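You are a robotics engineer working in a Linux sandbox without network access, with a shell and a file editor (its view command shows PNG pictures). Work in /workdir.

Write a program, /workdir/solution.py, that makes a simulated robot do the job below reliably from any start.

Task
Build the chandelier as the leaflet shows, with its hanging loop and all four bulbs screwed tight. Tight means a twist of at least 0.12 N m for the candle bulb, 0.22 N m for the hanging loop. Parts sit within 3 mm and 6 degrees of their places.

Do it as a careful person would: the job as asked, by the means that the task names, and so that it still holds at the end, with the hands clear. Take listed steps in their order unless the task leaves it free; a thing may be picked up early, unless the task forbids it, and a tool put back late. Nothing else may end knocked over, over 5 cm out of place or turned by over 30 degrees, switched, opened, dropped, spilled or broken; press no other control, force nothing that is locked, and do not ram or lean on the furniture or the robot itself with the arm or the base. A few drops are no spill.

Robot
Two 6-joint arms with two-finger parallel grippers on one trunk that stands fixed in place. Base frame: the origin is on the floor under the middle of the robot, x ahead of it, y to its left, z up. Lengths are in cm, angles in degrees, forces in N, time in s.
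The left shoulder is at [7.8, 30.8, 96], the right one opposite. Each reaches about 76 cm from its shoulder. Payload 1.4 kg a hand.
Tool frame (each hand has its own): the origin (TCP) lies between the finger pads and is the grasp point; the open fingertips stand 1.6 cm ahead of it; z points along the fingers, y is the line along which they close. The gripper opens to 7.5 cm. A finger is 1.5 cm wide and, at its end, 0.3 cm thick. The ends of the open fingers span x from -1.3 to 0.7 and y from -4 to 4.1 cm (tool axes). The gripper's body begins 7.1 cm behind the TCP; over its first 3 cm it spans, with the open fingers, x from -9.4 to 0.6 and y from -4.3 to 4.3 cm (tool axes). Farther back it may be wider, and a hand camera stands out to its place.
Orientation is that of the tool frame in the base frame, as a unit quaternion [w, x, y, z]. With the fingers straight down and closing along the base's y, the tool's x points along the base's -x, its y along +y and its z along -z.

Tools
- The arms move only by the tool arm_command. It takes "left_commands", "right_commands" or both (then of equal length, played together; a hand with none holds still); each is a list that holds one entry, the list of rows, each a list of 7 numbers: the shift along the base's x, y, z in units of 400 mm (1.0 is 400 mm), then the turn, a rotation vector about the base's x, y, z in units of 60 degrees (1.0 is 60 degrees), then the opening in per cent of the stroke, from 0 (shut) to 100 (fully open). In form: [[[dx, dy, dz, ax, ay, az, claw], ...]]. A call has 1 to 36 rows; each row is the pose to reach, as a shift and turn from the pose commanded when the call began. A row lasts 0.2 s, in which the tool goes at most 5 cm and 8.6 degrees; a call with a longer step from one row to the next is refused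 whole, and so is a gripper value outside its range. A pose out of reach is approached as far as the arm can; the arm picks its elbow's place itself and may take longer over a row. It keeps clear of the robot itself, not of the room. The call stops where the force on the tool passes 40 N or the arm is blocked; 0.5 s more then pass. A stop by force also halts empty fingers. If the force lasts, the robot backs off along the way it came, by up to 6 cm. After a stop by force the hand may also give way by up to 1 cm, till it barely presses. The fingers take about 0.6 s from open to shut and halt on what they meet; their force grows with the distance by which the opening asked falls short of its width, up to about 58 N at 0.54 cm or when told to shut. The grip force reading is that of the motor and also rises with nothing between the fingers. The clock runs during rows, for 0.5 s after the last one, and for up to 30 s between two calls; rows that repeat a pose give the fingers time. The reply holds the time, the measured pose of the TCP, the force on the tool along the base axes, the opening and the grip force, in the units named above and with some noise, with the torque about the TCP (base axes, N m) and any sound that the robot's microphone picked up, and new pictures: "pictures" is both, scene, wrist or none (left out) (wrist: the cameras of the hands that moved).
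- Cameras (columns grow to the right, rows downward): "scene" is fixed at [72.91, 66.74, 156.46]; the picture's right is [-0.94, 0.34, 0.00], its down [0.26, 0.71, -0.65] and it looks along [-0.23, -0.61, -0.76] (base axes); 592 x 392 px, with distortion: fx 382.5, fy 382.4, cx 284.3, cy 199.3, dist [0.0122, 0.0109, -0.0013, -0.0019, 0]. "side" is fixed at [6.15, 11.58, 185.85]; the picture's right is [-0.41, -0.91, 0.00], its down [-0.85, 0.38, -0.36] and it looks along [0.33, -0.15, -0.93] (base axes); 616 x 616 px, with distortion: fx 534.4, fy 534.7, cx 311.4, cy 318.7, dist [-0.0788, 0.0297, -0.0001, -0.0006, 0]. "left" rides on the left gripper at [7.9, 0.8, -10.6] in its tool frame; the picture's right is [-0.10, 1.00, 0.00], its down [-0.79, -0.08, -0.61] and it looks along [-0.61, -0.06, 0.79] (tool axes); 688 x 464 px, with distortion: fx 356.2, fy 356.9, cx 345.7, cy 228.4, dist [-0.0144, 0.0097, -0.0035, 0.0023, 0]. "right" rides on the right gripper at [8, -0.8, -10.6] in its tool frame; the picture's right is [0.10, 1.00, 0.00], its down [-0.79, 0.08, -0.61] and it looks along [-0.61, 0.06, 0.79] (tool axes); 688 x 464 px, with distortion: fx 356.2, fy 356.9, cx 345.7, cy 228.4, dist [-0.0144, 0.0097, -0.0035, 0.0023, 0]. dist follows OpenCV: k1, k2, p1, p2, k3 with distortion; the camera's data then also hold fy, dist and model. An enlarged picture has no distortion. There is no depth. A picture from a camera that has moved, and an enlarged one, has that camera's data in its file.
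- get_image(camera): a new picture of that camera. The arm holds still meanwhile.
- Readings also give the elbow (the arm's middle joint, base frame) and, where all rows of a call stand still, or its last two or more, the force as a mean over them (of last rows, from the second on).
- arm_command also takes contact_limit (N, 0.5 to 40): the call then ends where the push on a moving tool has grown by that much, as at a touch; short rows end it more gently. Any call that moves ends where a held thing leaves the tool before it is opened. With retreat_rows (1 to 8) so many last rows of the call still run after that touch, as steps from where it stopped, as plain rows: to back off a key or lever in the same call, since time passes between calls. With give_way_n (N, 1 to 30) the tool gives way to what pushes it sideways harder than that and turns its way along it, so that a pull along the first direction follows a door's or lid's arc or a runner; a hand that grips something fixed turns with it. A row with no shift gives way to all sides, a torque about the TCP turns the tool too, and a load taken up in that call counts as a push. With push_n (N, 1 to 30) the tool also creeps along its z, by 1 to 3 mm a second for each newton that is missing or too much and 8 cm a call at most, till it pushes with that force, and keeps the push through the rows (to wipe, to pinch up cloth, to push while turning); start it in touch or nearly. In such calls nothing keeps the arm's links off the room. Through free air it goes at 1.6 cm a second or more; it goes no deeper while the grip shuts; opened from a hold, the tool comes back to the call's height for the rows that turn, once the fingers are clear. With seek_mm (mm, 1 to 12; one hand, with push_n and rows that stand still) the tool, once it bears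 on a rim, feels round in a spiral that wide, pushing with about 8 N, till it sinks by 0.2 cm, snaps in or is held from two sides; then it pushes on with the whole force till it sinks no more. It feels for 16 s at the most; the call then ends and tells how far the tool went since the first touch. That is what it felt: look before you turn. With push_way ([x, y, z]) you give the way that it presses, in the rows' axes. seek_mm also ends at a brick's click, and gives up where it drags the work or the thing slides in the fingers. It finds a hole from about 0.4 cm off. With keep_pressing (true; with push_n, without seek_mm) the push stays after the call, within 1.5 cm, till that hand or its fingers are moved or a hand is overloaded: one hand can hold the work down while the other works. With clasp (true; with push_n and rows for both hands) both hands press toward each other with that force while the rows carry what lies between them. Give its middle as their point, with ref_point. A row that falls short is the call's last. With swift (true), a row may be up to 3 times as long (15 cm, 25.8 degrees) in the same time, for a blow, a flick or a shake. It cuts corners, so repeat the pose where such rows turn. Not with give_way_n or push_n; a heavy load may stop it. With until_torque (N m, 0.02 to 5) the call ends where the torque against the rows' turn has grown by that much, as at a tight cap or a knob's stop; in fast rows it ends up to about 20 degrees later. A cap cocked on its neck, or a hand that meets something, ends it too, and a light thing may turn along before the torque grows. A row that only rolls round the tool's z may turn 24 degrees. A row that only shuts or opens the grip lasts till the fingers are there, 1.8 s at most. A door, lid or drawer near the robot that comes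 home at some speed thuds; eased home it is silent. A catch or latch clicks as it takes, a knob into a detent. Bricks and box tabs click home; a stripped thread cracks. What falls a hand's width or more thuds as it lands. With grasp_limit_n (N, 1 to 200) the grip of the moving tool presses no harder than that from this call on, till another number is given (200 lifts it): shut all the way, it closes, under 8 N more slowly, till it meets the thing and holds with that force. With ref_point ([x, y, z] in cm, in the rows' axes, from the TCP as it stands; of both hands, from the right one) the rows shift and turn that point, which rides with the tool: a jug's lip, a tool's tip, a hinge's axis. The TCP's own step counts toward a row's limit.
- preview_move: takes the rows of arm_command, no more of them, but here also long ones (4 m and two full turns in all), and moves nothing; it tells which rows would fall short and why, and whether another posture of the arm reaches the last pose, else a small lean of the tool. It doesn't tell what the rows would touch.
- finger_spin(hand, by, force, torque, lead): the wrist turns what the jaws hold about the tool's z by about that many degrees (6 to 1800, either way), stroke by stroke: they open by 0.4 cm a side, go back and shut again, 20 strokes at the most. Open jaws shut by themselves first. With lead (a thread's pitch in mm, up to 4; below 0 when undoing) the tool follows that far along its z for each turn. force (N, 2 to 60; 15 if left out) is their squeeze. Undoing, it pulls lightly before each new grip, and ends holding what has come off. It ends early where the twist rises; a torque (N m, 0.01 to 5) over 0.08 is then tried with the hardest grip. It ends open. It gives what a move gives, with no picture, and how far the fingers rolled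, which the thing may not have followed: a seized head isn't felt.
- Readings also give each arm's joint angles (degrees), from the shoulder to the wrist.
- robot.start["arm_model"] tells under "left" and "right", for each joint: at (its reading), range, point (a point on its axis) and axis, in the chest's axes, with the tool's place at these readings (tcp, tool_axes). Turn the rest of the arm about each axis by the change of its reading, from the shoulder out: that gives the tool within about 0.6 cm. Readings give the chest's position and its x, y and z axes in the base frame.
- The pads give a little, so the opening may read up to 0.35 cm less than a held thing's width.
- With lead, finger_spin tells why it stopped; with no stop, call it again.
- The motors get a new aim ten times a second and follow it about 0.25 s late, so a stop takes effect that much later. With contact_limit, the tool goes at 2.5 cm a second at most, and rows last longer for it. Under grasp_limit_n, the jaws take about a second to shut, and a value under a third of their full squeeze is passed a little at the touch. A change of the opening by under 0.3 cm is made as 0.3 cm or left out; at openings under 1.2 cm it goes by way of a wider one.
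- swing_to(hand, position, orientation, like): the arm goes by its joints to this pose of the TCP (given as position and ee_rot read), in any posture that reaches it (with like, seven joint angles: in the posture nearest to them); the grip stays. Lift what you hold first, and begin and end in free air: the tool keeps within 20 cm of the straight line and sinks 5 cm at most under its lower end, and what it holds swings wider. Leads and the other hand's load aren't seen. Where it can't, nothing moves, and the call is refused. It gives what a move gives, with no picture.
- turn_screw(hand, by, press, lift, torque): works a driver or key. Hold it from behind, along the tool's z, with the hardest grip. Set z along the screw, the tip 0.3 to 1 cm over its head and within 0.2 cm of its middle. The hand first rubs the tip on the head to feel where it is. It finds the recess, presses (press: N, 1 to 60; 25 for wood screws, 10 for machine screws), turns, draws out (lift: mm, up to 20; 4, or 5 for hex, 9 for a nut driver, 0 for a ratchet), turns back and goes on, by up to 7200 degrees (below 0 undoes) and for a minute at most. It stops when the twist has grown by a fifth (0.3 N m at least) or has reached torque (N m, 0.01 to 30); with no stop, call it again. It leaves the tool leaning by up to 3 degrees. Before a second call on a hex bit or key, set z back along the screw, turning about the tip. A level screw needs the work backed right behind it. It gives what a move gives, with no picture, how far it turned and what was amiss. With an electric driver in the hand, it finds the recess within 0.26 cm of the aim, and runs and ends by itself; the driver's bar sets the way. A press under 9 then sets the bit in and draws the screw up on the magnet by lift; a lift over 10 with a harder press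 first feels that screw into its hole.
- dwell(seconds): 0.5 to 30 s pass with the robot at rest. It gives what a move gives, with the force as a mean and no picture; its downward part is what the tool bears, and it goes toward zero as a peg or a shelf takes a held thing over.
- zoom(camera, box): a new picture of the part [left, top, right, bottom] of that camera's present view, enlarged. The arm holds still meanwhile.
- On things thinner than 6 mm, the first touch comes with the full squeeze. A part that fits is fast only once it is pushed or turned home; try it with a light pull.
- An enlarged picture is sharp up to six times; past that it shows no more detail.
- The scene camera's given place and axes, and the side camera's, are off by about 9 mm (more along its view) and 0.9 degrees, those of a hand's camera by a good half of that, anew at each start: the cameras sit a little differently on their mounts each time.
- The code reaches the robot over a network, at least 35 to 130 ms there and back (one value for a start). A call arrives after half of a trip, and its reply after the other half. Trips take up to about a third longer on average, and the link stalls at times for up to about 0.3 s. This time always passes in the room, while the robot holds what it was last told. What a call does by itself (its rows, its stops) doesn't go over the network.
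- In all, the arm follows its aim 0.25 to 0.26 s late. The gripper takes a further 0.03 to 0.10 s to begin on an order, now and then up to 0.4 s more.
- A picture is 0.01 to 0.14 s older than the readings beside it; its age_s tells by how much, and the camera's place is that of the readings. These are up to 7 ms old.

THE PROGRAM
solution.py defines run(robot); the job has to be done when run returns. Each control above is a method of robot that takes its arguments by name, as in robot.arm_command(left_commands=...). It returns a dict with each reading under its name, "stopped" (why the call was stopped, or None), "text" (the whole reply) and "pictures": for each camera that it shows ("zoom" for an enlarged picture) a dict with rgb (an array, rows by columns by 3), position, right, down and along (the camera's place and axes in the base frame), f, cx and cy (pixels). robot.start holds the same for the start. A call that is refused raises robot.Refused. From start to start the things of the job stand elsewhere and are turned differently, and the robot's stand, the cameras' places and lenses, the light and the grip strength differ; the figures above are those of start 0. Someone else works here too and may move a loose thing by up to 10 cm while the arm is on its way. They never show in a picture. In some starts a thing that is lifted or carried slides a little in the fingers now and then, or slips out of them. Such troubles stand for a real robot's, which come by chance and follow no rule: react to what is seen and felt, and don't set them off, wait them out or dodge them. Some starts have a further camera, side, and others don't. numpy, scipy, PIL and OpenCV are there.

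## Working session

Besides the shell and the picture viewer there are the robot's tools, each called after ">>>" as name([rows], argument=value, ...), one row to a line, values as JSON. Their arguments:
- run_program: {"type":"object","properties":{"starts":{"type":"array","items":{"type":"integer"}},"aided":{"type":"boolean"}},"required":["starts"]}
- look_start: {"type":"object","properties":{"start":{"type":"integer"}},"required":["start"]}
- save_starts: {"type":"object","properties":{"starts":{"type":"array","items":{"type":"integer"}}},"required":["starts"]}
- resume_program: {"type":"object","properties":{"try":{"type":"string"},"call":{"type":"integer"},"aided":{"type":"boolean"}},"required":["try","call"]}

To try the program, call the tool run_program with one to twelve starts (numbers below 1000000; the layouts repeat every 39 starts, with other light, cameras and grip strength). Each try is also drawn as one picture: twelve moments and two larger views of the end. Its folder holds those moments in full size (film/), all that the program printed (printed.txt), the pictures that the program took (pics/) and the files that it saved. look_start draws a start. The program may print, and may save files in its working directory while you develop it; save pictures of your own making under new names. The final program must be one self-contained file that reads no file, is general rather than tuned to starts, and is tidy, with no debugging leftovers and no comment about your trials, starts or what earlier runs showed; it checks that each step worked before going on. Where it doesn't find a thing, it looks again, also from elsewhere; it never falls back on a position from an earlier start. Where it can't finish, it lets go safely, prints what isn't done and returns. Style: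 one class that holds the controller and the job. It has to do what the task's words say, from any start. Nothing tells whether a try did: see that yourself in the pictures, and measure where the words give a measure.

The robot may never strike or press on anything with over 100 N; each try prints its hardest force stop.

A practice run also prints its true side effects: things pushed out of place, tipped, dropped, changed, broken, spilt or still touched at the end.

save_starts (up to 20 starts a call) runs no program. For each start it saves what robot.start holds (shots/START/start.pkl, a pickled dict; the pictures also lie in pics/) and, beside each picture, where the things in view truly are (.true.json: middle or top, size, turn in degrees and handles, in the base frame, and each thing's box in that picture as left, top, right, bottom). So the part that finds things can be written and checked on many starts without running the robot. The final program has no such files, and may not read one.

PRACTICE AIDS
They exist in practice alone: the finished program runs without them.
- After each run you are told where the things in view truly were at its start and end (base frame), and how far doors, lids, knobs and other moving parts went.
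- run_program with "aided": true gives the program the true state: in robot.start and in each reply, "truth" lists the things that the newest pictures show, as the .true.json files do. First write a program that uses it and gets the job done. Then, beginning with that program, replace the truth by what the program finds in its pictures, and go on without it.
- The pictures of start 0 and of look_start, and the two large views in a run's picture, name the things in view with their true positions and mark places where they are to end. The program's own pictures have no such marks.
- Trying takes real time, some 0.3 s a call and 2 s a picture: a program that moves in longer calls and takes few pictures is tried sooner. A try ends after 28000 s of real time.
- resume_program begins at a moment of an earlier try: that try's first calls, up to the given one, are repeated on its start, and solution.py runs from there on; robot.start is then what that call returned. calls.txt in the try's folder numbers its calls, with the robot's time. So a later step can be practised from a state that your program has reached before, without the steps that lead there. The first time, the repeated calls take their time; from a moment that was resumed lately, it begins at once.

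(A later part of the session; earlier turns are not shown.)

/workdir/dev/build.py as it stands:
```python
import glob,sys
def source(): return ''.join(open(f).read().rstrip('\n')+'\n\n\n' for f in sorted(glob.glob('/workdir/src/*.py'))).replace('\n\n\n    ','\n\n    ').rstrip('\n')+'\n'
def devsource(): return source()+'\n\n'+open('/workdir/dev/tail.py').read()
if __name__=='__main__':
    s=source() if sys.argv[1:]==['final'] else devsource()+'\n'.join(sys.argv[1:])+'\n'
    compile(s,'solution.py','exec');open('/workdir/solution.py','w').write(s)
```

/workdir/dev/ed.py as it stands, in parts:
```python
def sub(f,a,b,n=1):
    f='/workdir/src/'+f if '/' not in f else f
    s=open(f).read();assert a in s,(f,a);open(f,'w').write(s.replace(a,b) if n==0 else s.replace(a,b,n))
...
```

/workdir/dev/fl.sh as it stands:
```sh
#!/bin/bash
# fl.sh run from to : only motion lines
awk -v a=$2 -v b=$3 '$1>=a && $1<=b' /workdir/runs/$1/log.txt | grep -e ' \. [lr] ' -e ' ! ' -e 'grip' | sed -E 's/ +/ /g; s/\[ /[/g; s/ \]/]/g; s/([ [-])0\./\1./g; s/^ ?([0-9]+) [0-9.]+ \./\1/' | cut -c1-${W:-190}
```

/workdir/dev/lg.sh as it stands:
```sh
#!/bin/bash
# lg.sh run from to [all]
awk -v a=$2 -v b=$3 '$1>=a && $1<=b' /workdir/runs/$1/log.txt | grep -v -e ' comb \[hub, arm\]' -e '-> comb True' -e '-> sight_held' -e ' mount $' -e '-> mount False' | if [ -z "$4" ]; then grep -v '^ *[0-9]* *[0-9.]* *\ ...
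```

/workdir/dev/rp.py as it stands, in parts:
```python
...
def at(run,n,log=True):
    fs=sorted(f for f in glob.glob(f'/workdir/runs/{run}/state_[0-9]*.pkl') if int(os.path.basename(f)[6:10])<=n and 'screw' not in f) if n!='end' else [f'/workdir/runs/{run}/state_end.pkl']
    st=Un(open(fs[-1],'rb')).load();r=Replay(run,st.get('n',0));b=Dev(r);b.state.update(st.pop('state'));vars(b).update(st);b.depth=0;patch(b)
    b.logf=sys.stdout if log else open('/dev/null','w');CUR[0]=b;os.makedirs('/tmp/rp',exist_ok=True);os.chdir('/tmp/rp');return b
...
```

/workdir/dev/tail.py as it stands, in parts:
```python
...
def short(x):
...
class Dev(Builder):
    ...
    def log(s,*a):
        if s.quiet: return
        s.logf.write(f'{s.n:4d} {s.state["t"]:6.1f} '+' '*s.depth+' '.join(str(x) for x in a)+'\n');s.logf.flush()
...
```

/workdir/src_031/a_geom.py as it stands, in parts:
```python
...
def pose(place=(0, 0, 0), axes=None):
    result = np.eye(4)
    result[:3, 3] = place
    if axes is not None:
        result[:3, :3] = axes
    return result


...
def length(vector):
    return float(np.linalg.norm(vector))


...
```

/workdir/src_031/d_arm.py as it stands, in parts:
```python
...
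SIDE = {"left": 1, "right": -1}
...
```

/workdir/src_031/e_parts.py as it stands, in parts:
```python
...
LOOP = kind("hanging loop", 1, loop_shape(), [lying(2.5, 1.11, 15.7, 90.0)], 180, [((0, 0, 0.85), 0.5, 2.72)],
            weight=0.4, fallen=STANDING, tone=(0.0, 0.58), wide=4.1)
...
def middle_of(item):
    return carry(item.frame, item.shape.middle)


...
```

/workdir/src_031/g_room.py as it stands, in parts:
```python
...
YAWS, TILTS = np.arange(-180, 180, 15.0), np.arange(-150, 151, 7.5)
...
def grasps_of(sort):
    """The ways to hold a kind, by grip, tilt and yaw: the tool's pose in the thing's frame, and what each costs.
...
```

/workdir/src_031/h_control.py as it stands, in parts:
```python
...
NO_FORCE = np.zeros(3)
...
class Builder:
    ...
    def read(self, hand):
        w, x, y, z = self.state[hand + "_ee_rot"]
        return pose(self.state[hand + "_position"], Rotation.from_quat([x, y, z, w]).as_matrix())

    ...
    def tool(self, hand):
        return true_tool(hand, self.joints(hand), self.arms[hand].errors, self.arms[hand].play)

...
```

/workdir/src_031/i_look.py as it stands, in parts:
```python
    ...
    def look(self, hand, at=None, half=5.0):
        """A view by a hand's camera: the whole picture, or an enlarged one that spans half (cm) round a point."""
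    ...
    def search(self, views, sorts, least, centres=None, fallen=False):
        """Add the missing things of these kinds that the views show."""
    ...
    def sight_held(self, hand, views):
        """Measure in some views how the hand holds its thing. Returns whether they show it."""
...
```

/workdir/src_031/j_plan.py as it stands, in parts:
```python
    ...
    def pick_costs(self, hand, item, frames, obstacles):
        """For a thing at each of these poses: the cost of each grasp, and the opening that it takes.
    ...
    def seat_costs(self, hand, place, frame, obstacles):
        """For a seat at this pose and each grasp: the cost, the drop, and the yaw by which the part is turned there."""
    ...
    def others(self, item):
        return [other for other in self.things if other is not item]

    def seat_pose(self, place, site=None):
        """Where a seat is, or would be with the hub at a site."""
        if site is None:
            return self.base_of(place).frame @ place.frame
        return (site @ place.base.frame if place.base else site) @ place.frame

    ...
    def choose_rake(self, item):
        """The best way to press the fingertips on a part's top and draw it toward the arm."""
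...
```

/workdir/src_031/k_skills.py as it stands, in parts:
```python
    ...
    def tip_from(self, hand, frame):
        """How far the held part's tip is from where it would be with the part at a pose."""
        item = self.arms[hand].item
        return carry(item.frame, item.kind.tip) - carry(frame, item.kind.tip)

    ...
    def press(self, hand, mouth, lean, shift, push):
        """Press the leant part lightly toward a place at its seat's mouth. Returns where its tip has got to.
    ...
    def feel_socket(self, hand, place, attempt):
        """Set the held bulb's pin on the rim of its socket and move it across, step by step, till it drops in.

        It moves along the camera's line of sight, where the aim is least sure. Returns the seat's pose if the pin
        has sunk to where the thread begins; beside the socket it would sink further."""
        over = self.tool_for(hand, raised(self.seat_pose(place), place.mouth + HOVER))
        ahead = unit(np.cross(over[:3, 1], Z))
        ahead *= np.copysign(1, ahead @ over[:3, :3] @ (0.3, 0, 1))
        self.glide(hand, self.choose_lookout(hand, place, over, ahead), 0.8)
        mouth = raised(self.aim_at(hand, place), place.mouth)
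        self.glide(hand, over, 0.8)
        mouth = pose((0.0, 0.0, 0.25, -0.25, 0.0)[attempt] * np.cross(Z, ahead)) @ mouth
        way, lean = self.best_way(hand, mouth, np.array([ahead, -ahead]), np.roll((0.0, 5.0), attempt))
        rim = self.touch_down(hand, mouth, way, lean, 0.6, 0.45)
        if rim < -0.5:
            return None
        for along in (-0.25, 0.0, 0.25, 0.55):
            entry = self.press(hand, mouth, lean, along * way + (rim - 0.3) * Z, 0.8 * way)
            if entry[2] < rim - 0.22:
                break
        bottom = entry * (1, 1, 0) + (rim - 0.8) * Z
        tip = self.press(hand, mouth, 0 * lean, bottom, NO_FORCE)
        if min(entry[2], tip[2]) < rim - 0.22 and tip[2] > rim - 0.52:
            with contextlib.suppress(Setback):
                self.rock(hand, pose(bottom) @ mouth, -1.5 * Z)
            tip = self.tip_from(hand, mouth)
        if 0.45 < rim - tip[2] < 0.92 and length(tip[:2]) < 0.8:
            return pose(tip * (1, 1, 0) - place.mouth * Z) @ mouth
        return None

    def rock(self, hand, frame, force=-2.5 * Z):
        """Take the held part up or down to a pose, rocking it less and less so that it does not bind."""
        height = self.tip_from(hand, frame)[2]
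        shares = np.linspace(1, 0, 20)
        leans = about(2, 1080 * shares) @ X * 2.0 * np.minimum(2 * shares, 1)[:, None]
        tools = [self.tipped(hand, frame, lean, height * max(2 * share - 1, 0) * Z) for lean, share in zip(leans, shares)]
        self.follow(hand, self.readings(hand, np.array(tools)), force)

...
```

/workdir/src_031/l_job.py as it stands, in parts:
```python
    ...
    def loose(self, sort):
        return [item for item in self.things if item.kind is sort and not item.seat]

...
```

View /tmp/m.png

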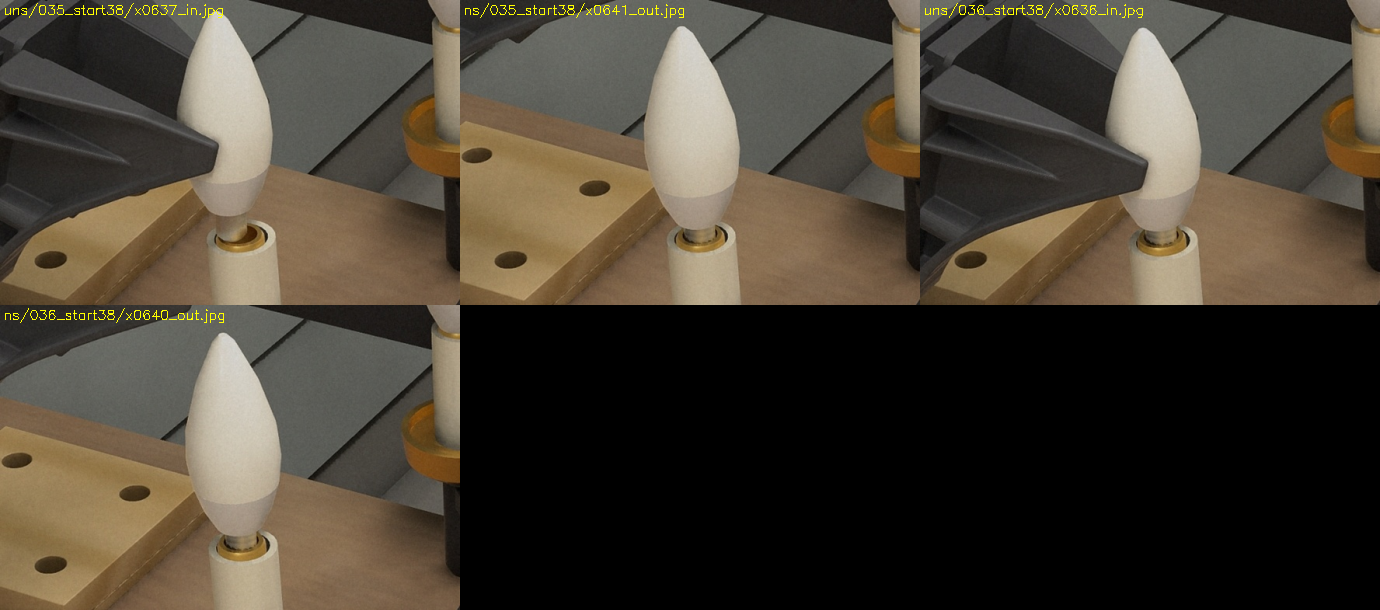

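```bash
cd /workdir; rm dev/resume.txt; cat dev/ed.py; cat > /tmp/e.py <<'E'
from ed import *
sub('k_skills','''        tip = self.press(hand, mouth, 0 * lean, bottom, NO_FORCE)
        if min(entry[2], tip[2]) < rim - 0.22 and tip[2] > rim - 0.52:
            with contextlib.suppress(Setback):
                self.rock(hand, pose(bottom) @ mouth, -1.5 * Z)
            tip = self.tip_from(hand, mouth)
        if 0.45 < rim - tip[2] < 0.92 and length(tip[:2]) < 0.8:
            return pose(tip * (1, 1, 0) - place.mouth * Z) @ mouth
        return None
''','''        depth = rim - self.press(hand, mouth, 0 * lean, bottom, NO_FORCE)[2]
        if max(rim - entry[2], depth) < 0.22 or depth > 0.92:
            return None
        depth += self.right_bulb(hand, mouth)
        tip = self.tip_from(hand, mouth)
        if depth < 0.52:
            with contextlib.suppress(Setback):
                self.rock(hand, pose(tip - 0.4 * Z) @ mouth, -1.5 * Z)
            depth += tip[2] - self.tip_from(hand, mouth)[2]
            tip = self.tip_from(hand, mouth)
        if 0.45 < depth < 1.0 and length(tip[:2]) < 0.8:
            return pose(tip * (1, 1, 0) - place.mouth * Z) @ mouth
        return None

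    def right_bulb(self, hand, mouth):
        """Look whether the held bulb has got cocked in its socket, and right it. Returns how far it has sunk by that."""
        arm, sunk = self.arms[hand], 0.0
        for _ in range(3):
            held = arm.held
            self.sight_held(hand, [self.look(hand, middle_of(arm.item), 6.0)])
            if not 3 < np.degrees(length(arm.item.frame[:2, 2])) < 16:
                arm.held, arm.item.frame = held, self.tool(hand) @ held
                break
            tip = self.tip_from(hand, mouth)
            sunk += tip[2] - self.press(hand, mouth, np.zeros(3), tip - 0.4 * Z, NO_FORCE)[2]
        return sunk
''')
E
PYTHONPATH=/workdir/dev python /tmp/e.py; cd dev; W=220 ./lg.sh 032_start35 860 930 all | grep -v -e "fit " -e " tip \[[^]]*\]$" | head -70; W=250 ./lg.sh 032_start35 860 930 all | grep "leans" | head -3
```

```text
def sub(f,a,b,n=1):
    f='/workdir/src/'+f if '/' not in f else f
    s=open(f).read();assert a in s,(f,a);open(f,'w').write(s.replace(a,b) if n==0 else s.replace(a,b,n))
def between(f,a,b,new):
    f='/workdir/src/'+f if '/' not in f else f
    s=open(f).read();i=s.index(a);j=s.index(b,i) if b else len(s);open(f,'w').write(s[:i]+new+s[j:])
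 861 1741.8 . l 11 [43.29 .3 97.9] miss [.18 -.18 .13 -.02 .34 .32] [-10. 9. -5.] op 4.9
 863 1745.4 . l 10 [44.64 19.73 93.96] miss [-.16 .1 .07 -.22 .45 -.1] [6. -2. 2.] op 4.9
 865 1750.3 . l 18 [17.13 40.99 103.63] miss [-.09 .1 .13 .15 .18 .2] [2. 2. 3.] op 4.9
 866 1754.9 . r 20 [31.74 -34.09 94.57] miss [.19 .1 .08 .28 -.39 .] [. . 1.] op 4.93
 867 1754.9 -> choose {cost=17.89 item=bulb@[28.55 -20.86 75.64] seat=seat:bulb0 hand=right grasp=<[-.77 .45 4.52] tilt 82 yaw 150> opening=3.94 drop=0.86 yaw=90.00} 
 867 1754.9 take
 868 1758.7 . r 11 [28.05 -20.97 80.92] miss [-.05 -.09 .01 -.2 .57 -.17] [1. -1. 2.] op 3.92
 869 1758.7 -> sight_loose True bulb@[28.53 -20.86 75.64] .61 
 870 1760.6 . r 5 [27.96 -20.77 77.85] miss [-.12 .11 -.07 .02 .52 .11] [1. -1. 3.] op 3.92
 871 1762.2 . r 5 [27.96 -21.06 76.62] miss [-.15 -.09 .21 -.19 -.02 .11] [-3. . 8.] op 3.92
 872 1763.2 -> grip 3.19 
 873 1765.0 insert
 874 1771.3 feel_socket
 874 1771.3 -> choose_lookout <[48. 7.29 90.44] tilt 57 yaw -76> 
 877 1773.8 -> aim_at <[46.22 13.21 84.86] tilt 0 yaw 44> cpu .7
 887 1795.5 rock
 889 1801.7 feel_socket
 889 1801.7 -> choose_lookout <[51.2 5.86 88.43] tilt 82 yaw -70> 
 892 1805.3 -> aim_at <[46.32 12.87 84.86] tilt 0 yaw 44> cpu 1.7
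 898 1821.0 ! None the right forearm leant on something, up to 16 N
 898 1821.0 rock
 899 1825.8 ! None the right forearm leant on something, up to 18 N
 899 1825.8 feel_socket
 899 1825.8 -> choose_lookout <[51.45 5.6 88.2] tilt 66 yaw -64> 
 900 1829.7 ! None the right forearm leant on something, up to 11 N
 902 1829.7 -> aim_at <[46.32 13.05 84.92] tilt 0 yaw 46> 
 909 1846.2 ! None the right forearm leant on something, up to 17 N
 909 1846.2 rock
 910 1851.1 ! None the right forearm leant on something, up to 15 N
 911 1852.5 ! None the right forearm leant on something, up to 4 N
 911 1852.5 feel_socket
 911 1852.5 -> choose_lookout <[51.52 5.89 88.19] tilt 67 yaw -66> 
 914 1856.2 -> aim_at <[46.09 13.66 84.93] tilt 0 yaw 46> 
 920 1870.4 ! None the right forearm leant on something, up to 12 N
 920 1870.4 rock
 921 1875.2 ! None the right wrist leant on something, up to 13 N
 921 1875.2 feel_socket
 921 1875.2 -> choose_lookout <[51.41 6.61 88.17] tilt 69 yaw -65> 
 922 1878.9 ! None the right wrist leant on something, up to 6 N
 924 1878.9 -> aim_at <[45.86 14.15 84.93] tilt 0 yaw 46> 
 927 1888.0 ! None the right wrist leant on something, up to 7 N
 928 1889.4 ! None the right wrist leant on something, up to 6 N
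 929 1892.0 ! None the right wrist leant on something, up to 6 N
 930 1893.6 ! None the right wrist leant on something, up to 6 NTraceback (most recent call last):
  File "/tmp/e.py", line 2, in <module>
    sub('k_skills','''        tip = self.press(hand, mouth, 0 * lean, bottom, NO_FORCE)
    ~~~^^^^^^^^^^^^^^^^^^^^^^^^^^^^^^^^^^^^^^^^^^^^^^^^^^^^^^^^^^^^^^^^^^^^^^^^^^^^^^^^
            if min(entry[2], tip[2]) < rim - 0.22 and tip[2] > rim - 0.52:
            ^^^^^^^^^^^^^^^^^^^^^^^^^^^^^^^^^^^^^^^^^^^^^^^^^^^^^^^^^^^^^^
    ...<31 lines>...
            return sunk
            ^^^^^^^^^^^
    ''')
    ^^^^
  File "/workdir/dev/ed.py", line 3, in sub
    s=open(f).read();assert a in s,(f,a);open(f,'w').write(s.replace(a,b) if n==0 else s.replace(a,b,n))
      ~~~~^^^
FileNotFoundError: [Errno 2] No such file or directory: '/workdir/src/k_skills'
```

```bash
cd /workdir; sed -i "s/sub('k_skills'/sub('k_skills.py'/" /tmp/e.py; PYTHONPATH=/workdir/dev python /tmp/e.py; cd dev; W=220 ./fl.sh 032_start35 874 900; W=250 ./lg.sh 032_start35 780 868 | grep -e choose -e Setb -e PRINT; python mont.py /tmp/m.png 1 1376 ../runs/032_start35/v0877_aim_at.jpg ../runs/032_start35/v0892_aim_at.jpg
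```

```text
874 r 25 [46.79 12.34 92.44] miss [.02 -.04 -.17 -.05 .14 -.32] [. 1. .] op 3.19 tip [.77 18.09 1.73]
875 r 9 [48.07 7.22 90.25] miss [.07 -.07 -.19 .06 .41 -.25] [2. . -.] op 3.19 tip [2.41 11.15 -.54]
878 r 9 [46.96 12.22 92.58] miss [.13 .07 .15 .09 .06 -.28] [. -2. 2.] op 3.19 tip [.61 17.92 1.86]
879 r 8 [46.51 12.45 91.17] miss [.01 .09 .06 .06 .13 .24] [-2. -1. 1.] op 3.19 tip [.14 -.5 .56]
880 r 8 [46.63 12.46 90.13] miss [.15 .1 -.02 .14 -.48 -.05] F[-. -. -1.2] [-2. -. 3.] op 3.19 tip [.32 -.48 -.48]
881 r 6 [46.57 12.45 90.92] miss [.09 .08 -.19 .25 -.35 -.11] [. 2. -3.] op 3.19 tip [.26 -.49 .31]
882 r 6 [46.52 12.46 90.31] miss [.07 .06 .16 .49 -.52 .28] F[-. -. -1.2] [1. 1. 3.] op 3.19 tip [.24 -.49 -.3]
883 r 6 [46.34 12.74 90.15] miss [-.07 .04 .14 .11 -.44 .26] F[-.19 .78 -1.2] [-4. -4. 1.] op 3.19 tip [-.06 -.13 -.47]
884 r 5 [46.3 12.87 90.18] miss [-.02 -.12 .16 .12 -.46 .03] F[-.19 .78 -1.2] [-4. -4. 2.] op 3.19 tip [.01 -.11 -.44]
885 r 6 [46.2 13.09 90.15] miss [.1 -.29 .14 -.2 .18 -.11] F[-.19 .78 -1.2] [-6. -5. 2.] op 3.19 tip [-.01 -.03 -.46]
886 r 7 [46.18 13.18 90.16] miss [.16 -.51 .14 -.36 .49 -.32] F[-.19 .78 -1.2] [-5. -6. 3.] op 3.19 tip [-.22 .2 -.45]
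887 r 12 [46.39 12.72 89.93] miss [.12 .09 .5 .57 -1.21 .19] F[. . -1.2] [. . 4.] op 3.19 tip [-.01 .33 -.62]
888 r 20 [46.59 12.55 89.81] miss [.11 .11 .38 .35 -1.24 -.02] F[-. -. -1.5] [. 2. 3.] op 3.19 tip [.2 .14 .36]
889 r 4 [46.65 12.61 92.47] miss [.06 .07 .03 -.06 .04 -.17] [-6. -4. -1.] op 3.19 tip [.47 .01 3.02]
890 r 14 [51.15 6. 88.43] miss [-.05 .13 .01 -.12 .01 .24] [-6. -1. -.] op 3.19 tip [5.06 -6.86 -1.01]
893 r 14 [46.46 12.34 92.22] miss [-.02 -.08 -.21 -.1 .04 .02] [8. 5. -2.] op 3.19 tip [-.12 -.79 2.93]
894 r 7 [46.52 11.86 90.85] miss [-.1 -.12 -.04 -.31 .31 .1] [. -. 2.] op 3.19 tip [.22 -.92 .47]
895 r 7 [46.55 11.93 90.38] miss [-.19 .07 .46 .25 -.37 .56] F[-. -. -1.2] [-5. -3. 3.] op 3.19 tip [-.02 -.49 -.]
896 r 7 [46.36 12.35 90.35] miss [-.18 .03 .28 .34 -.16 .02] F[-.19 .78 -1.2] [-3. -4. 2.] op 3.19 tip [-.2 -.11 -.03]
897 r 6 [46.3 12.83 90.] miss [-.19 .28 -.08 -.14 -.1 .09] F[-.19 .78 -1.2] [-4. -2. .] op 3.19 tip [-.18 .26 -.39]
 898 1821.0 ! None the right forearm leant on something, up to 16 N
898 r 10 [46.64 13.17 95.06] miss [.01 .99 5.66 3.12 -4.97 .79] F[. . -1.2] [-6. -. 12.] op 3.19 tip [.37 1.31 4.79]
 899 1825.8 ! None the right forearm leant on something, up to 18 N
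899 r 20 [46.79 12.54 93.47] miss [.16 .37 4.02 1.59 -3.23 .58] F[-. -. -1.5] [-5. -2. 10.] op 3.19 tip [.58 .31 3.98]
 900 1829.7 ! None the right forearm leant on something, up to 11 N
900 r 15 [51.33 5.63 88.17] miss [-.12 .02 -.03 .14 .34 .09] [-7. -2. -.] op 3.19 tip [5.51 -8.67 -1.32]
 789 1598.1 -> choose_strokes {cost=4.71 hand=right tilt=16.00 opening=4.94 low=325.00 high=485.00 entry=390.00} 
 867 1754.9 -> choose {cost=17.89 item=bulb@[28.55 -20.86 75.64] seat=seat:bulb0 hand=right grasp=<[-.77 .45 4.52] tilt 82 yaw 150> opening=3.94 drop=0.86 yaw=90.00} 
```

View /tmp/m.png

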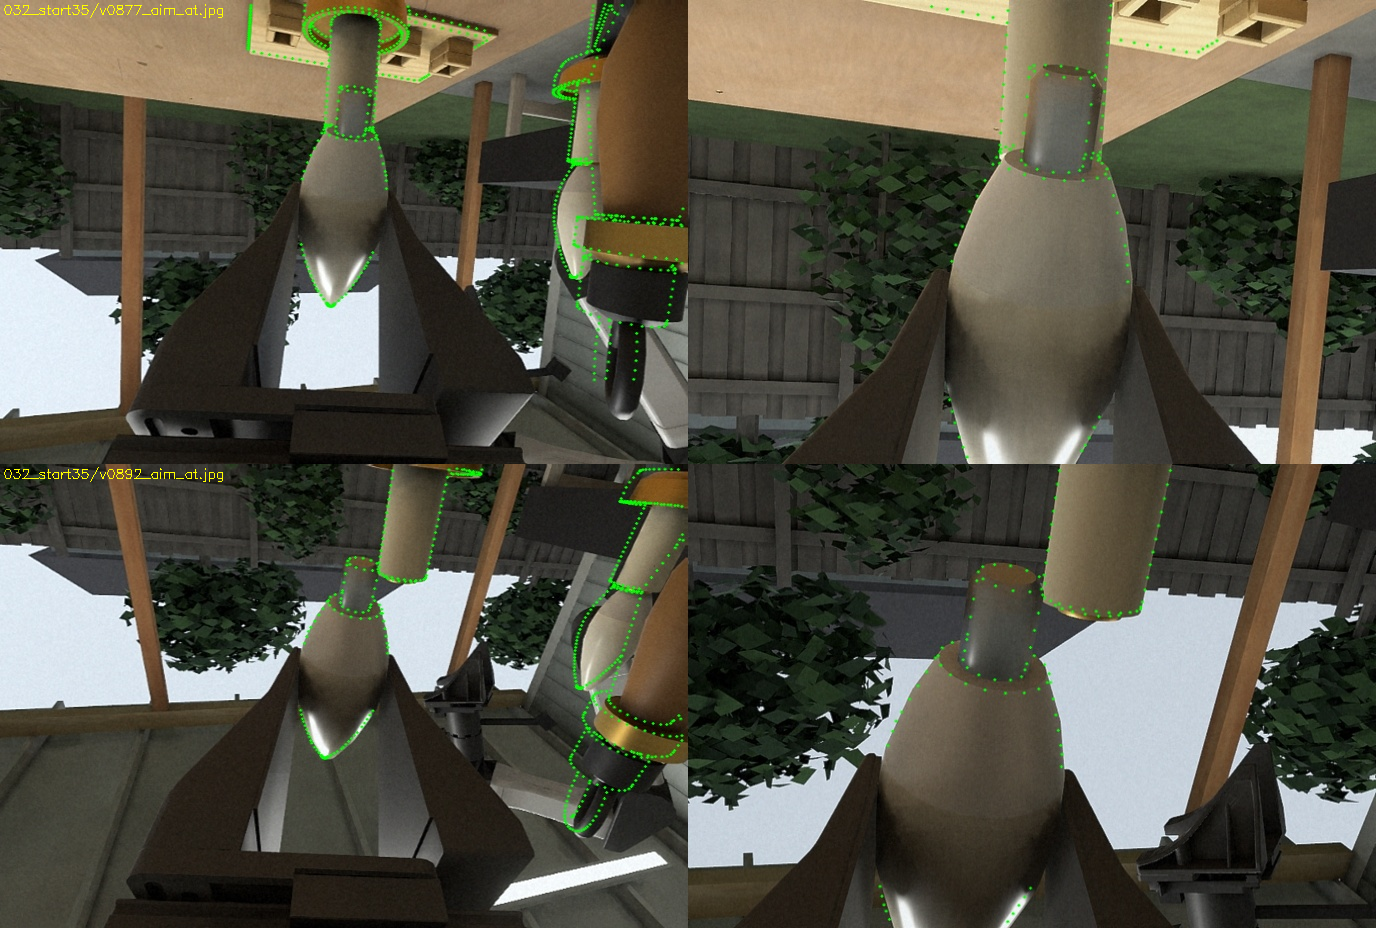

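View /workdir/runs/032_start35/film.png

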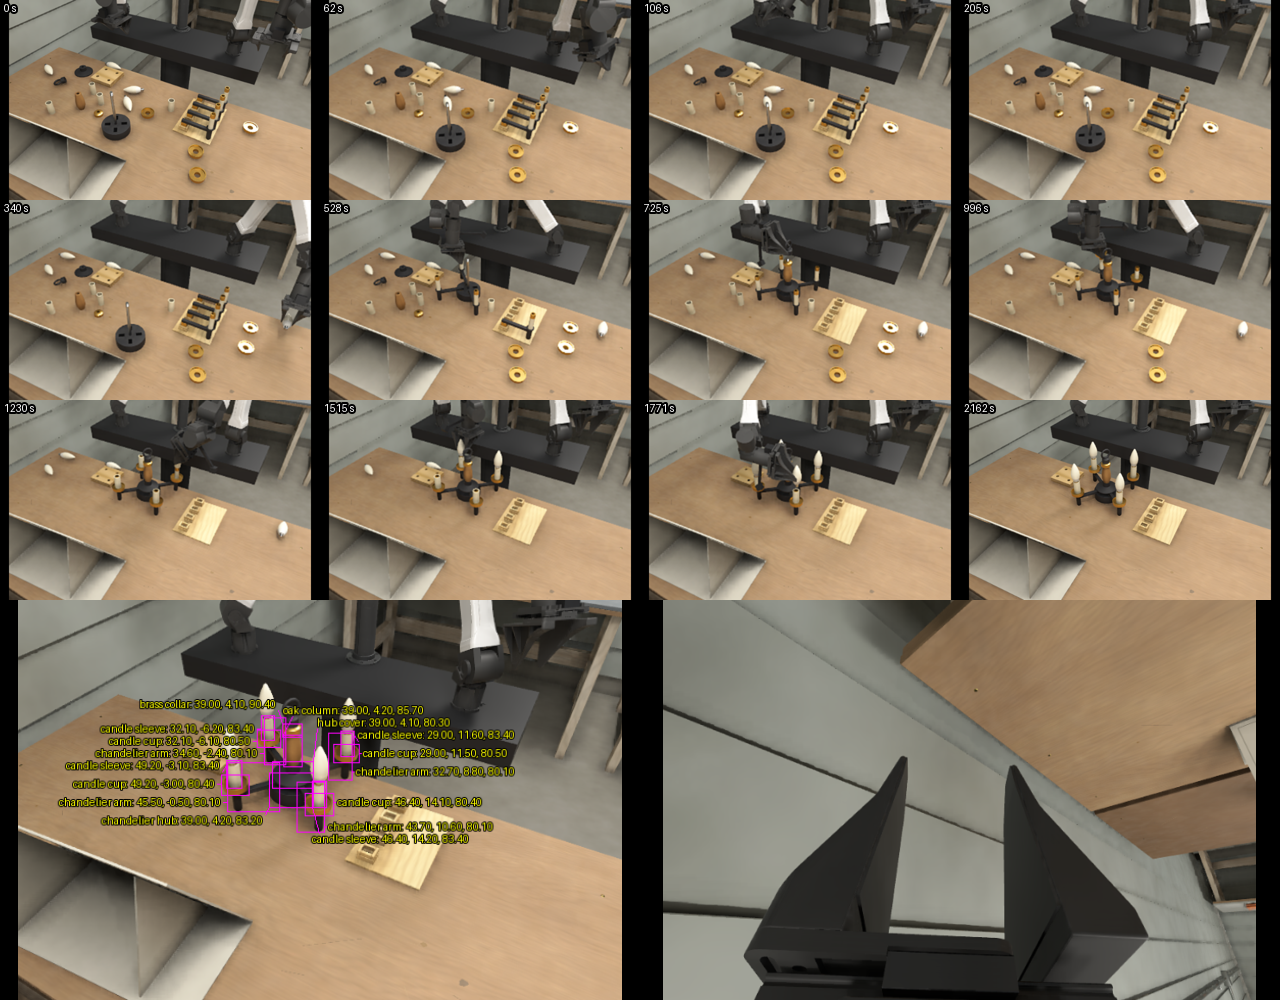

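```bash
cd /workdir/dev; cat > ud.py <<'E'
import re,glob,numpy as np,collections
C=collections.Counter()
for f in sorted(glob.glob('/workdir/runs/0[23][0-9]_start*/log.txt')):
    if int(f.split('/')[3][:3]) not in(27,28,29,30,32): continue
    L=open(f).read().split('\n')
    for i,l in enumerate(L):
        m=re.search(r'-> choose \{cost=([\d.]+) item=(\w+)@.*hand=(\w+) grasp=<\[(.*?)\] tilt (\d+) yaw (-?\d+)>',l)
        if not m or float(m[1])>99: continue
        p=np.array(m[4].split(),float);kind=m[2]
        if kind not in('bulb','loop'): continue
        h=np.degrees(np.arctan2(-p[1],-p[0]));up=np.cos(np.radians(h-int(m[6])))>0 or int(m[5])==0
        seg=[]
        for k in L[i+1:]:
            if '-> choose {' in k: break
            seg.append(k)
        n=sum(k.rstrip().endswith(('feel_in','feel_socket')) for k in seg);sb=sum('PRINT Setback' in k for k in seg)
        C[kind,bool(up)]+=1
        if not up: print(f.split('/')[3],l.split()[0],kind,m[1],m[3],'tilt',m[5],'feels',n,'setbacks',sb,'leant',sum('leant' in k for k in seg))
print(C)
E
python ud.py; grep -l "leant on" ../runs/03*/log.txt; grep -n "def aim" -A8 ../src/a_geom.py
```

```text
027_start12 1191 bulb 6.60 right tilt 60 feels 2 setbacks 0 leant 0
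027_start15 756 bulb 9.15 right tilt 75 feels 1 setbacks 2 leant 0
027_start17 713 bulb 5.55 right tilt 82 feels 1 setbacks 0 leant 0
027_start17 778 bulb 13.18 left tilt 75 feels 0 setbacks 1 leant 0
027_start17 783 bulb 15.87 left tilt 75 feels 1 setbacks 0 leant 0
027_start18 753 bulb 3.67 right tilt 75 feels 1 setbacks 1 leant 0
027_start18 772 bulb 3.89 right tilt 75 feels 1 setbacks 2 leant 0
027_start4 725 bulb 4.09 right tilt 60 feels 4 setbacks 0 leant 0
027_start42 686 bulb 3.44 right tilt 60 feels 2 setbacks 0 leant 0
027_start44 775 bulb 13.37 right tilt 75 feels 1 setbacks 0 leant 0
027_start44 861 bulb 4.08 right tilt 60 feels 3 setbacks 1 leant 0
027_start44 936 bulb 6.22 right tilt 60 feels 2 setbacks 1 leant 0
027_start48 593 bulb 1.10 left tilt 23 feels 1 setbacks 0 leant 0
028_start42 627 bulb 2.94 right tilt 60 feels 1 setbacks 0 leant 0
028_start42 786 bulb 7.64 right tilt 60 feels 2 setbacks 0 leant 0
029_start10 763 bulb 4.59 right tilt 82 feels 1 setbacks 1 leant 0
029_start10 792 bulb 5.78 right tilt 82 feels 5 setbacks 1 leant 0
029_start10 869 bulb 8.34 right tilt 82 feels 2 setbacks 2 leant 0
030_start20 710 bulb 2.77 right tilt 60 feels 1 setbacks 0 leant 0
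030_start21 643 bulb 2.61 right tilt 60 feels 1 setbacks 0 leant 0
030_start21 800 bulb 5.17 right tilt 82 feels 1 setbacks 0 leant 0
030_start22 722 bulb 3.30 right tilt 60 feels 1 setbacks 0 leant 0
030_start24 811 bulb 2.62 right tilt 60 feels 3 setbacks 0 leant 0
030_start25 712 bulb 3.75 right tilt 60 feels 1 setbacks 0 leant 0
030_start25 792 bulb 2.97 right tilt 60 feels 1 setbacks 0 leant 0
030_start27 745 bulb 3.53 right tilt 60 feels 1 setbacks 0 leant 0
030_start27 817 bulb 4.12 right tilt 68 feels 1 setbacks 0 leant 0
030_start29 272 loop 5.18 right tilt 82 feels 5 setbacks 1 leant 0
030_start29 336 loop 6.45 right tilt 82 feels 4 setbacks 0 leant 0
030_start29 798 bulb 5.00 right tilt 75 feels 1 setbacks 0 leant 0
030_start29 878 bulb 7.65 right tilt 60 feels 1 setbacks 0 leant 0
030_start30 698 bulb 5.21 right tilt 68 feels 2 setbacks 0 leant 0
030_start30 785 bulb 14.45 right tilt 75 feels 1 setbacks 0 leant 0
030_start31 681 bulb 6.38 right tilt 82 feels 1 setbacks 0 leant 0
030_start31 756 bulb 8.42 right tilt 60 feels 1 setbacks 5 leant 0
032_start32 282 loop 6.29 right tilt 90 feels 1 setbacks 0 leant 0
032_start33 568 bulb 3.16 right tilt 60 feels 1 setbacks 0 leant 0
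032_start33 805 bulb 8.26 right tilt 60 feels 1 setbacks 0 leant 0
032_start34 701 bulb 7.52 right tilt 82 feels 1 setbacks 1 leant 0
032_start34 722 bulb 8.55 right tilt 82 feels 1 setbacks 0 leant 0
032_start34 808 bulb 6.71 right tilt 60 feels 1 setbacks 0 leant 0
032_start35 335 loop 6.90 right tilt 90 feels 1 setbacks 0 leant 0
032_start35 768 bulb 2.63 right tilt 60 feels 1 setbacks 0 leant 0
032_start35 867 bulb 17.89 right tilt 82 feels 5 setbacks 1 leant 18
032_start35 946 bulb 19.55 right tilt 82 feels 1 setbacks 1 leant 0
032_start36 296 loop 6.09 right tilt 90 feels 0 setbacks 1 leant 0
032_start36 298 loop 6.51 right tilt 90 feels 1 setbacks 0 leant 0
032_start36 647 bulb 4.24 right tilt 75 feels 1 setbacks 0 leant 0
032_start36 720 bulb 4.75 right tilt 75 feels 1 setbacks 0 leant 0
032_start37 297 loop 7.65 right tilt 90 feels 1 setbacks 0 leant 0
032_start37 809 bulb 2.98 right tilt 60 feels 1 setbacks 0 leant 0
032_start38 733 bulb 3.16 right tilt 60 feels 1 setbacks 0 leant 0
032_start38 823 bulb 6.87 right tilt 60 feels 1 setbacks 0 leant 0
032_start61 633 bulb 20.76 right tilt 82 feels 0 setbacks 1 leant 0
032_start61 639 bulb 21.18 right tilt 82 feels 0 setbacks 1 leant 0
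032_start61 645 bulb 22.90 right tilt 82 feels 0 setbacks 1 leant 0
032_start62 279 loop 5.51 right tilt 82 feels 1 setbacks 0 leant 0
032_start62 790 bulb 3.93 right tilt 60 feels 1 setbacks 0 leant 0
032_start62 878 bulb 3.85 right tilt 75 feels 2 setbacks 0 leant 0
032_start67 702 bulb 4.21 right tilt 75 feels 1 setbacks 0 leant 0
032_start67 780 bulb 12.83 right tilt 68 feels 1 setbacks 0 leant 0
032_start70 663 bulb 6.48 right tilt 82 feels 1 setbacks 0 leant 0
032_start70 739 bulb 8.52 right tilt 82 feels 2 setbacks 0 leant 0
Counter({('bulb', True): 92, ('bulb', False): 55, ('loop', True): 25, ('loop', False): 8})
../runs/032_start35/log.txt
```

```bash
cd /workdir/dev; W=260 ./lg.sh 032_start65 0 2000 | grep -v "fit " | tail -50
```

```text
 230 473.2 insert
 231 477.7 feel_in
 233 477.7 -> aim_at <[37.96 -.09 89.63] tilt 0 yaw 45> cpu 1.1
 236 480.6 -> aim_at <[37.97 -.08 89.59] tilt 0 yaw 45> cpu 1.1
 238 485.1 tip [.14 -.31 .1]
 239 488.9 tip [-.07 -.15 -.96]
 239 488.9 -> feel_in <[37.91 -.23 89.59] tilt 0 yaw 45> cpu 2.5
 239 488.9 lower
 240 490.3 tip [.03 .01 .29]
 240 490.3 tip [.03 .01 .29]
 240 490.3 tip [.03 .01 .29]
 240 490.3 -> lower True 
 242 492.0 -> grip 4.82 
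 243 493.8 finish
 243 493.8 inspect
 244 493.8 -> height_of .08 cpu .7
 244 493.8 -> inspect .08 cpu .8
 244 493.8 -> mount True cpu 3.7
 244 493.8 mount
 244 493.8 -> choose {cost=inf item=loop@[68.11 -32.53 75.03] seat=seat:loop0} 
 244 493.8 -> choose_spot {cost=inf} cpu 10.9
 246 509.1 -> sight_loose True loop@[68.19 -32.55 75.02] .64 
 246 509.1 -> mount SETBACK there is no better place for the hanging loop cpu 11.4
 246 509.1 PRINT Setback: there is no better place for the hanging loop.
 246 509.1 mount
 246 509.1 -> choose {cost=inf item=loop@[68.19 -32.55 75.02] seat=seat:loop0} 
 246 509.1 -> choose_spot {cost=inf} cpu 10.4
 248 521.3 -> sight_loose True loop@[68.22 -32.44 75.03] .64 
 248 521.3 -> mount SETBACK there is no better place for the hanging loop cpu 10.8
 248 521.3 PRINT Setback: there is no better place for the hanging loop.
 248 521.3 mount
 248 521.3 -> choose {cost=inf item=loop@[68.22 -32.44 75.03] seat=seat:loop0} 
 248 521.3 -> choose_spot {cost=inf} cpu 7.8
 250 531.2 -> sight_loose True loop@[68.11 -32.38 75.03] .61 
 250 531.2 -> mount SETBACK there is no better place for the hanging loop cpu 8.2
 250 531.2 PRINT Setback: there is no better place for the hanging loop.
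 250 531.2 mount
 250 531.2 -> choose {cost=inf item=loop@[68.11 -32.38 75.03] seat=seat:loop0} 
 250 531.2 -> choose_spot {cost=inf} cpu 10.1
 252 543.0 -> sight_loose True loop@[68.15 -32.37 75.05] .59 
 252 543.0 -> mount SETBACK there is no better place for the hanging loop cpu 10.4
 252 543.0 PRINT Setback: there is no better place for the hanging loop.
 252 543.0 mount
 252 543.0 -> choose {cost=inf item=loop@[68.15 -32.37 75.05] seat=seat:loop0} 
 252 543.0 -> choose_spot {cost=inf} cpu 10.6
 254 555.5 -> sight_loose True loop@[68.11 -32.44 75.04] .64 
 254 555.5 -> mount SETBACK there is no better place for the hanging loop cpu 11.0
 254 555.5 PRINT Setback: there is no better place for the hanging loop.
 254 555.5 Traceback (most recent call last):
 254 555.5 PRINT calls 254 cpu 144 MB 363 seated 7
```

View /workdir/runs/032_start65/film.png

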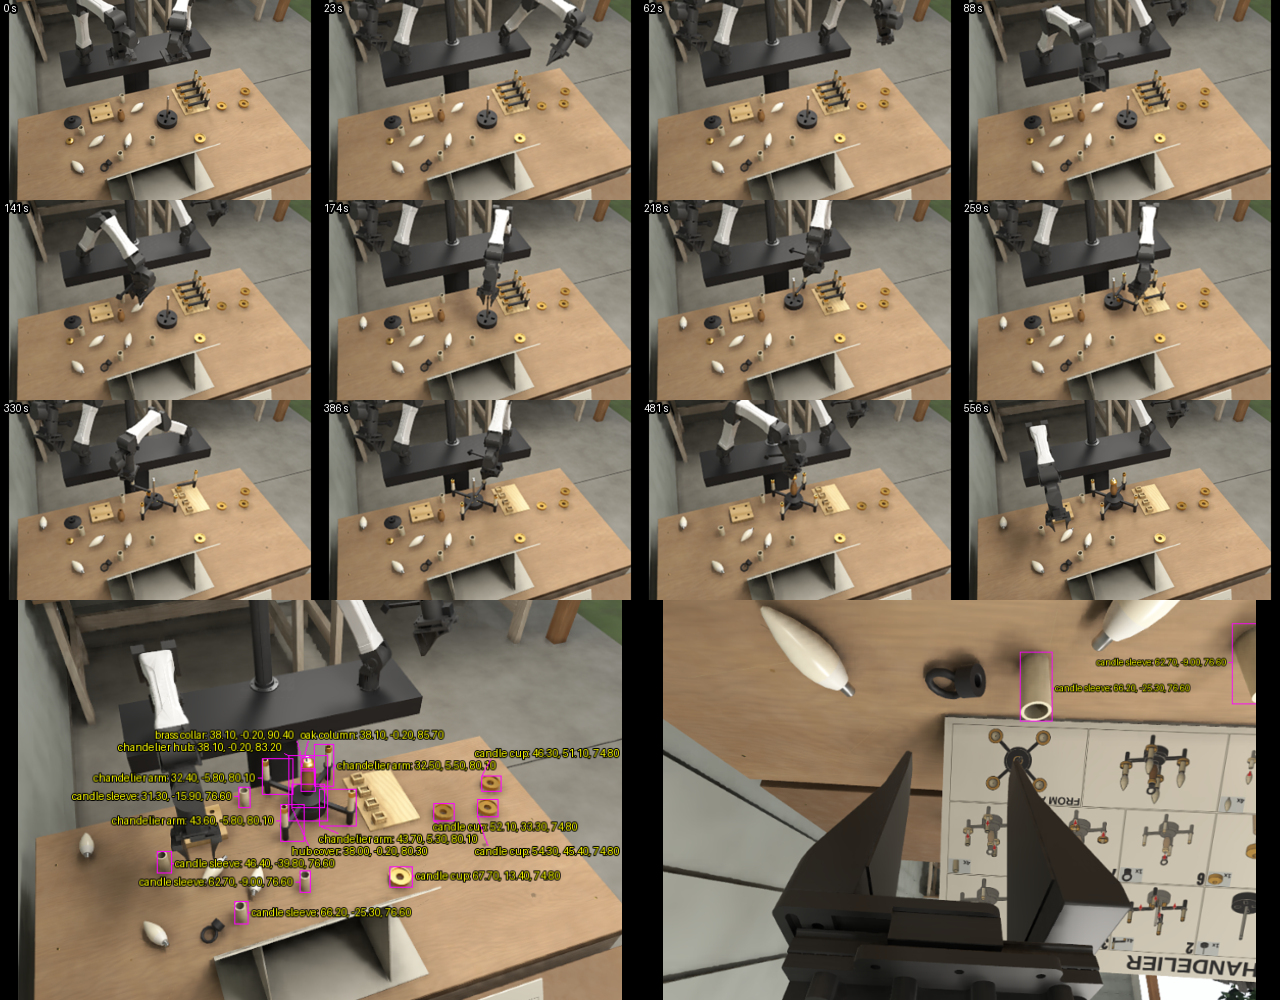

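```bash
cd /workdir/dev; cat > t13.py <<'E'
from rp import *
b=at('032_start65',244,False)
item=b.loose(LOOP)[0];place=b.steps[4][0];g=grasps_of(LOOP)
print(item.frame,[short(t) for t in b.things])
for hand in SIDE:
    p,o=b.pick_costs(hand,item,item.frame,b.others(item));s=b.seat_costs(hand,place,b.seat_pose(place),b.others(item))[0]
    print(hand,[(TILTS[j],YAWS[k],round(p[i,j,k],1),round(s[i,j,k],1)) for i,j,k in np.argwhere(np.isfinite(p))],np.isfinite(s).sum())
    for drop in b.others(item):
        p2=b.pick_costs(hand,item,item.frame,[t for t in b.others(item) if t is not drop])[0]
        if np.isfinite(p2).sum()>np.isfinite(p).sum(): print('  without',short(drop),np.isfinite(p2).sum(),p2.min(),(p2+s).min())
print(short(b.choose_rake(item)))
E
PYTHONPATH=$PYTHONPATH:. python t13.py;  W=230 ./lg.sh 032_start61 625 700 all | grep -v "fit "
```

```text
[[  0.87   0.13   0.48  66.77]
 [  0.49  -0.24  -0.84 -30.18]
 [ -0.     0.96  -0.27  75.79]
 [  0.     0.     0.     1.  ]] ['block@[ 36.43 -28.5   74.96]', 'cover@[37.99 -0.12 80.27]', 'hub@[37.98 -0.1  83.2 ]', 'sleeve@[ 31.27 -15.86  76.6 ]', 'sleeve@[ 46.41 -39.76  76.6 ]', 'collar@[38.   -0.12 90.43]', 'sleeve@[62.7  -8.95 76.6 ]', 'sleeve@[ 66.21 -25.27  76.6 ]', 'cup@[67.71 13.56 74.85]', 'cup@[54.32 45.63 74.85]', 'bulb@[ 65.12 -44.32  75.64]', 'bulb@[ 58.33 -19.67  75.64]', 'cup@[46.24 51.35 74.85]', 'cup@[52.06 33.52 74.85]', 'column@[37.98 -0.11 85.78]', 'bulb@[ 34.46 -57.47  75.74]', 'loop@[ 68.11 -32.53  75.03]', 'bulb@[ 53.93 -33.79  75.64]', 'leaflet@[ 81.55 -11.92  87.72]', 'rack@[41.28 20.18 75.5 ]', 'arm@[32.31 -5.69 80.11]', 'arm@[43.63 -5.73 80.06]', 'arm@[43.62  5.41 80.09]', 'arm@[32.43  5.53 80.12]']
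left [] 552
right [(np.float64(-105.0), np.float64(120.0), np.float64(15.9), np.float64(inf)), (np.float64(-97.5), np.float64(120.0), np.float64(15.5), np.float64(inf)), (np.float64(112.5), np.float64(-60.0), np.float64(13.7), np.float64(inf)), (np.float64(120.0), np.float64(-60.0), np.float64(13.1), np.float64(inf)), (np.float64(127.5), np.float64(-60.0), np.float64(13.1), np.float64(inf)), (np.float64(135.0), np.float64(-60.0), np.float64(13.3), np.float64(inf)), (np.float64(142.5), np.float64(-75.0), np.float64(15.2), np.float64(inf)), (np.float64(142.5), np.float64(-60.0), np.float64(14.5), np.float64(inf))] 528
  without sleeve@[ 66.21 -25.27  76.6 ] 12 13.030399987247538 inf
  without bulb@[ 58.33 -19.67  75.64] 10 13.06520529562355 inf
{cost=0.96 hand=right tool=<[ 67.31 -32.53  78.44] tilt 30 yaw 90> pull=[-6.    0.24  0.  ]}
 625 1234.4 . r 1 [23.9 -10.67 89.67] miss [-.02 -.09 .05 -.22 .13 .16] F[. . .] [-2. . -.] op 3.2
 626 1235.4 -> grip 4.91 
 627 1239.5 . r 16 [24.05 -10.71 89.72] miss [.19 -.18 .02 .11 .13 .09] [3. 4. -.] op 4.91
 628 1241.2 . r 6 [24.29 -10.76 95.15] miss [.24 -.05 -.07 .05 -.14 .15] [. 1. -2.] op 4.91
 628 1241.2 -> screw True cpu .8
 628 1241.2 inspect
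 629 1241.2 -> height_of .12 
 629 1241.2 -> inspect .12 
 629 1241.2 mount
 629 1241.2 -> choose {cost=inf item=bulb@[17.95 -26.01 75.64] seat=seat:bulb0} 
 629 1241.2 -> choose_spot {cost=inf} 
 630 1245.7 . r 15 [22.82 -23.19 88.78] miss [-.05 -.06 .05 -.09 .43 .03] [-. 2. 1.] op 4.91
 631 1245.7 -> sight_loose True bulb@[17.99 -26.03 75.65] .62 
 631 1245.7 rake
 631 1245.7 -> choose_rake {cost=inf} 
 631 1245.7 -> rake SETBACK no hand can move the candle bulb 
 631 1245.7 -> mount SETBACK no hand can move the candle bulb cpu 1.2
 631 1245.7 PRINT Setback: no hand can move the candle bulb.
 631 1245.7 mount
 631 1245.7 -> choose {cost=inf item=bulb@[17.99 -26.03 75.65] seat=seat:bulb0} 
 631 1245.7 -> choose_spot {cost=inf} 
 632 1249.8 . r 12 [21.66 -27.77 89.2] miss [-.04 .08 .06 .19 .36 .22] [3. -. .] op 4.91
 633 1249.8 -> sight_loose True bulb@[17.95 -25.92 75.65] .62 
 633 1249.8 rake
 633 1249.8 -> choose_rake {cost=inf} 
 633 1249.8 -> rake SETBACK no hand can move the candle bulb 
 633 1249.8 -> mount SETBACK no hand can move the candle bulb cpu 1.1
 633 1249.8 PRINT Setback: no hand can move the candle bulb.
 633 1249.8 mount
 633 1249.8 -> choose {cost=20.76 item=bulb@[17.95 -25.92 75.65] seat=seat:bulb-90 hand=right grasp=<[-.86 -.23 4.52] tilt 82 yaw -165> opening=3.94 drop=0.86 yaw=90.00} 
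 633 1249.8 take
 634 1253.8 . r 18 [18.63 -26.52 83.91] miss [.59 -.49 2.92 -7.18 .05 -36.38] [1. -. 1.] op 3.91
 635 1253.8 -> sight_loose True bulb@[18.02 -25.9 75.64] .51 
 636 1257.1 . r 9 [18.64 -26.44 80.52] miss [.52 -.44 2.54 -6.62 -.12 -32.38] [1. -1. 2.] op 3.91
 637 1260.2 . r 11 [18.6 -26.41 78.69] miss [.47 -.41 2.21 -5.67 -.26 -27.9] [1. . 1.] op 3.91
 638 1262.6 . r 7 [18.5 -26.38 78.38] miss [.36 -.39 1.9 -5.08 -.12 -23.81] [-. . 2.] op 3.91
 638 1262.6 -> take SETBACK the fingers do not get down beside the candle bulb 
 638 1262.6 -> mount SETBACK the fingers do not get down beside the candle bulb cpu .6
 638 1262.6 PRINT Setback: the fingers do not get down beside the candle bulb.
 639 1264.8 . r 6 [18.93 -26.63 85.38] miss [.49 -.23 1.49 -3.78 -.64 -18.19] [-. 1. -2.] op 3.91
 639 1264.8 mount
 639 1264.8 -> choose {cost=21.18 item=bulb@[18.02 -25.9 75.64] seat=seat:bulb-90 hand=right grasp=<[-.86 -.23 4.52] tilt 82 yaw -165> opening=3.94 drop=0.86 yaw=90.00} 
 639 1264.8 take
 640 1267.3 . r 10 [18.72 -26.43 83.72] miss [.59 -.45 2.75 -6.08 -.75 -29.98] [. -1. 3.] op 3.91
 641 1267.3 -> sight_loose True bulb@[17.99 -25.89 75.65] .57 
 642 1269.8 . r 8 [18.74 -26.45 81.53] miss [.67 -.45 3.53 -6.64 -.99 -32.49] [-. -1. 1.] op 3.91
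 643 1272.9 . r 13 [18.6 -26.53 80.53] miss [.55 -.52 4.03 -7.22 -.99 -34.3] [-. . 4.] op 3.91
 644 1274.3 . r 11 [18.6 -26.78 82.71] miss [.62 -.74 6.22 -11.81 -1.29 -54.03] [-2. -1. -2.] op 3.91
 644 1274.3 -> take SETBACK the fingers do not get down beside the candle bulb 
 644 1274.3 -> mount SETBACK the fingers do not get down beside the candle bulb cpu .6
 644 1274.3 PRINT Setback: the fingers do not get down beside the candle bulb.
 645 1275.1 . r 3 [18.6 -26.78 82.71] miss [-.02 -. -1.02 .01 -.11 -.] [-1. -. -2.] op 3.91
 645 1275.1 mount
 645 1275.1 -> choose {cost=22.90 item=bulb@[17.99 -25.89 75.65] seat=seat:bulb-90 hand=right grasp=<[-.86 -.23 4.52] tilt 82 yaw -165> opening=3.94 drop=0.86 yaw=90.00} 
 645 1275.1 take
 646 1276.3 . r 12 [18.61 -26.78 82.71] miss [.53 -.78 1.72 -11.74 -1.31 -54.06] [-2. . -1.] op 3.91
 647 1276.3 comb [candle bulb] [17.99 -25.89 75.65] True
 648 1279.9 . r 8 [24.17 -26.41 90.15] miss [.7 -.31 1.62 -15.63 -1.78 -43.58] [-3. 2. -1.] op 3.91
 649 1279.9 -> sight_loose False bulb@[17.99 -25.89 75.65] .27 cpu 1.0
 649 1279.9 -> take SETBACK the candle bulb is not where it was cpu 1.1
 649 1279.9 -> mount SETBACK the candle bulb is not where it was cpu 1.4
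 649 1279.9 PRINT Setback: the candle bulb is not where it was.
 649 1279.9 Traceback (most recent call last):
 649 1279.9 PRINT calls 649 cpu 131 MB 363 seated 17
```

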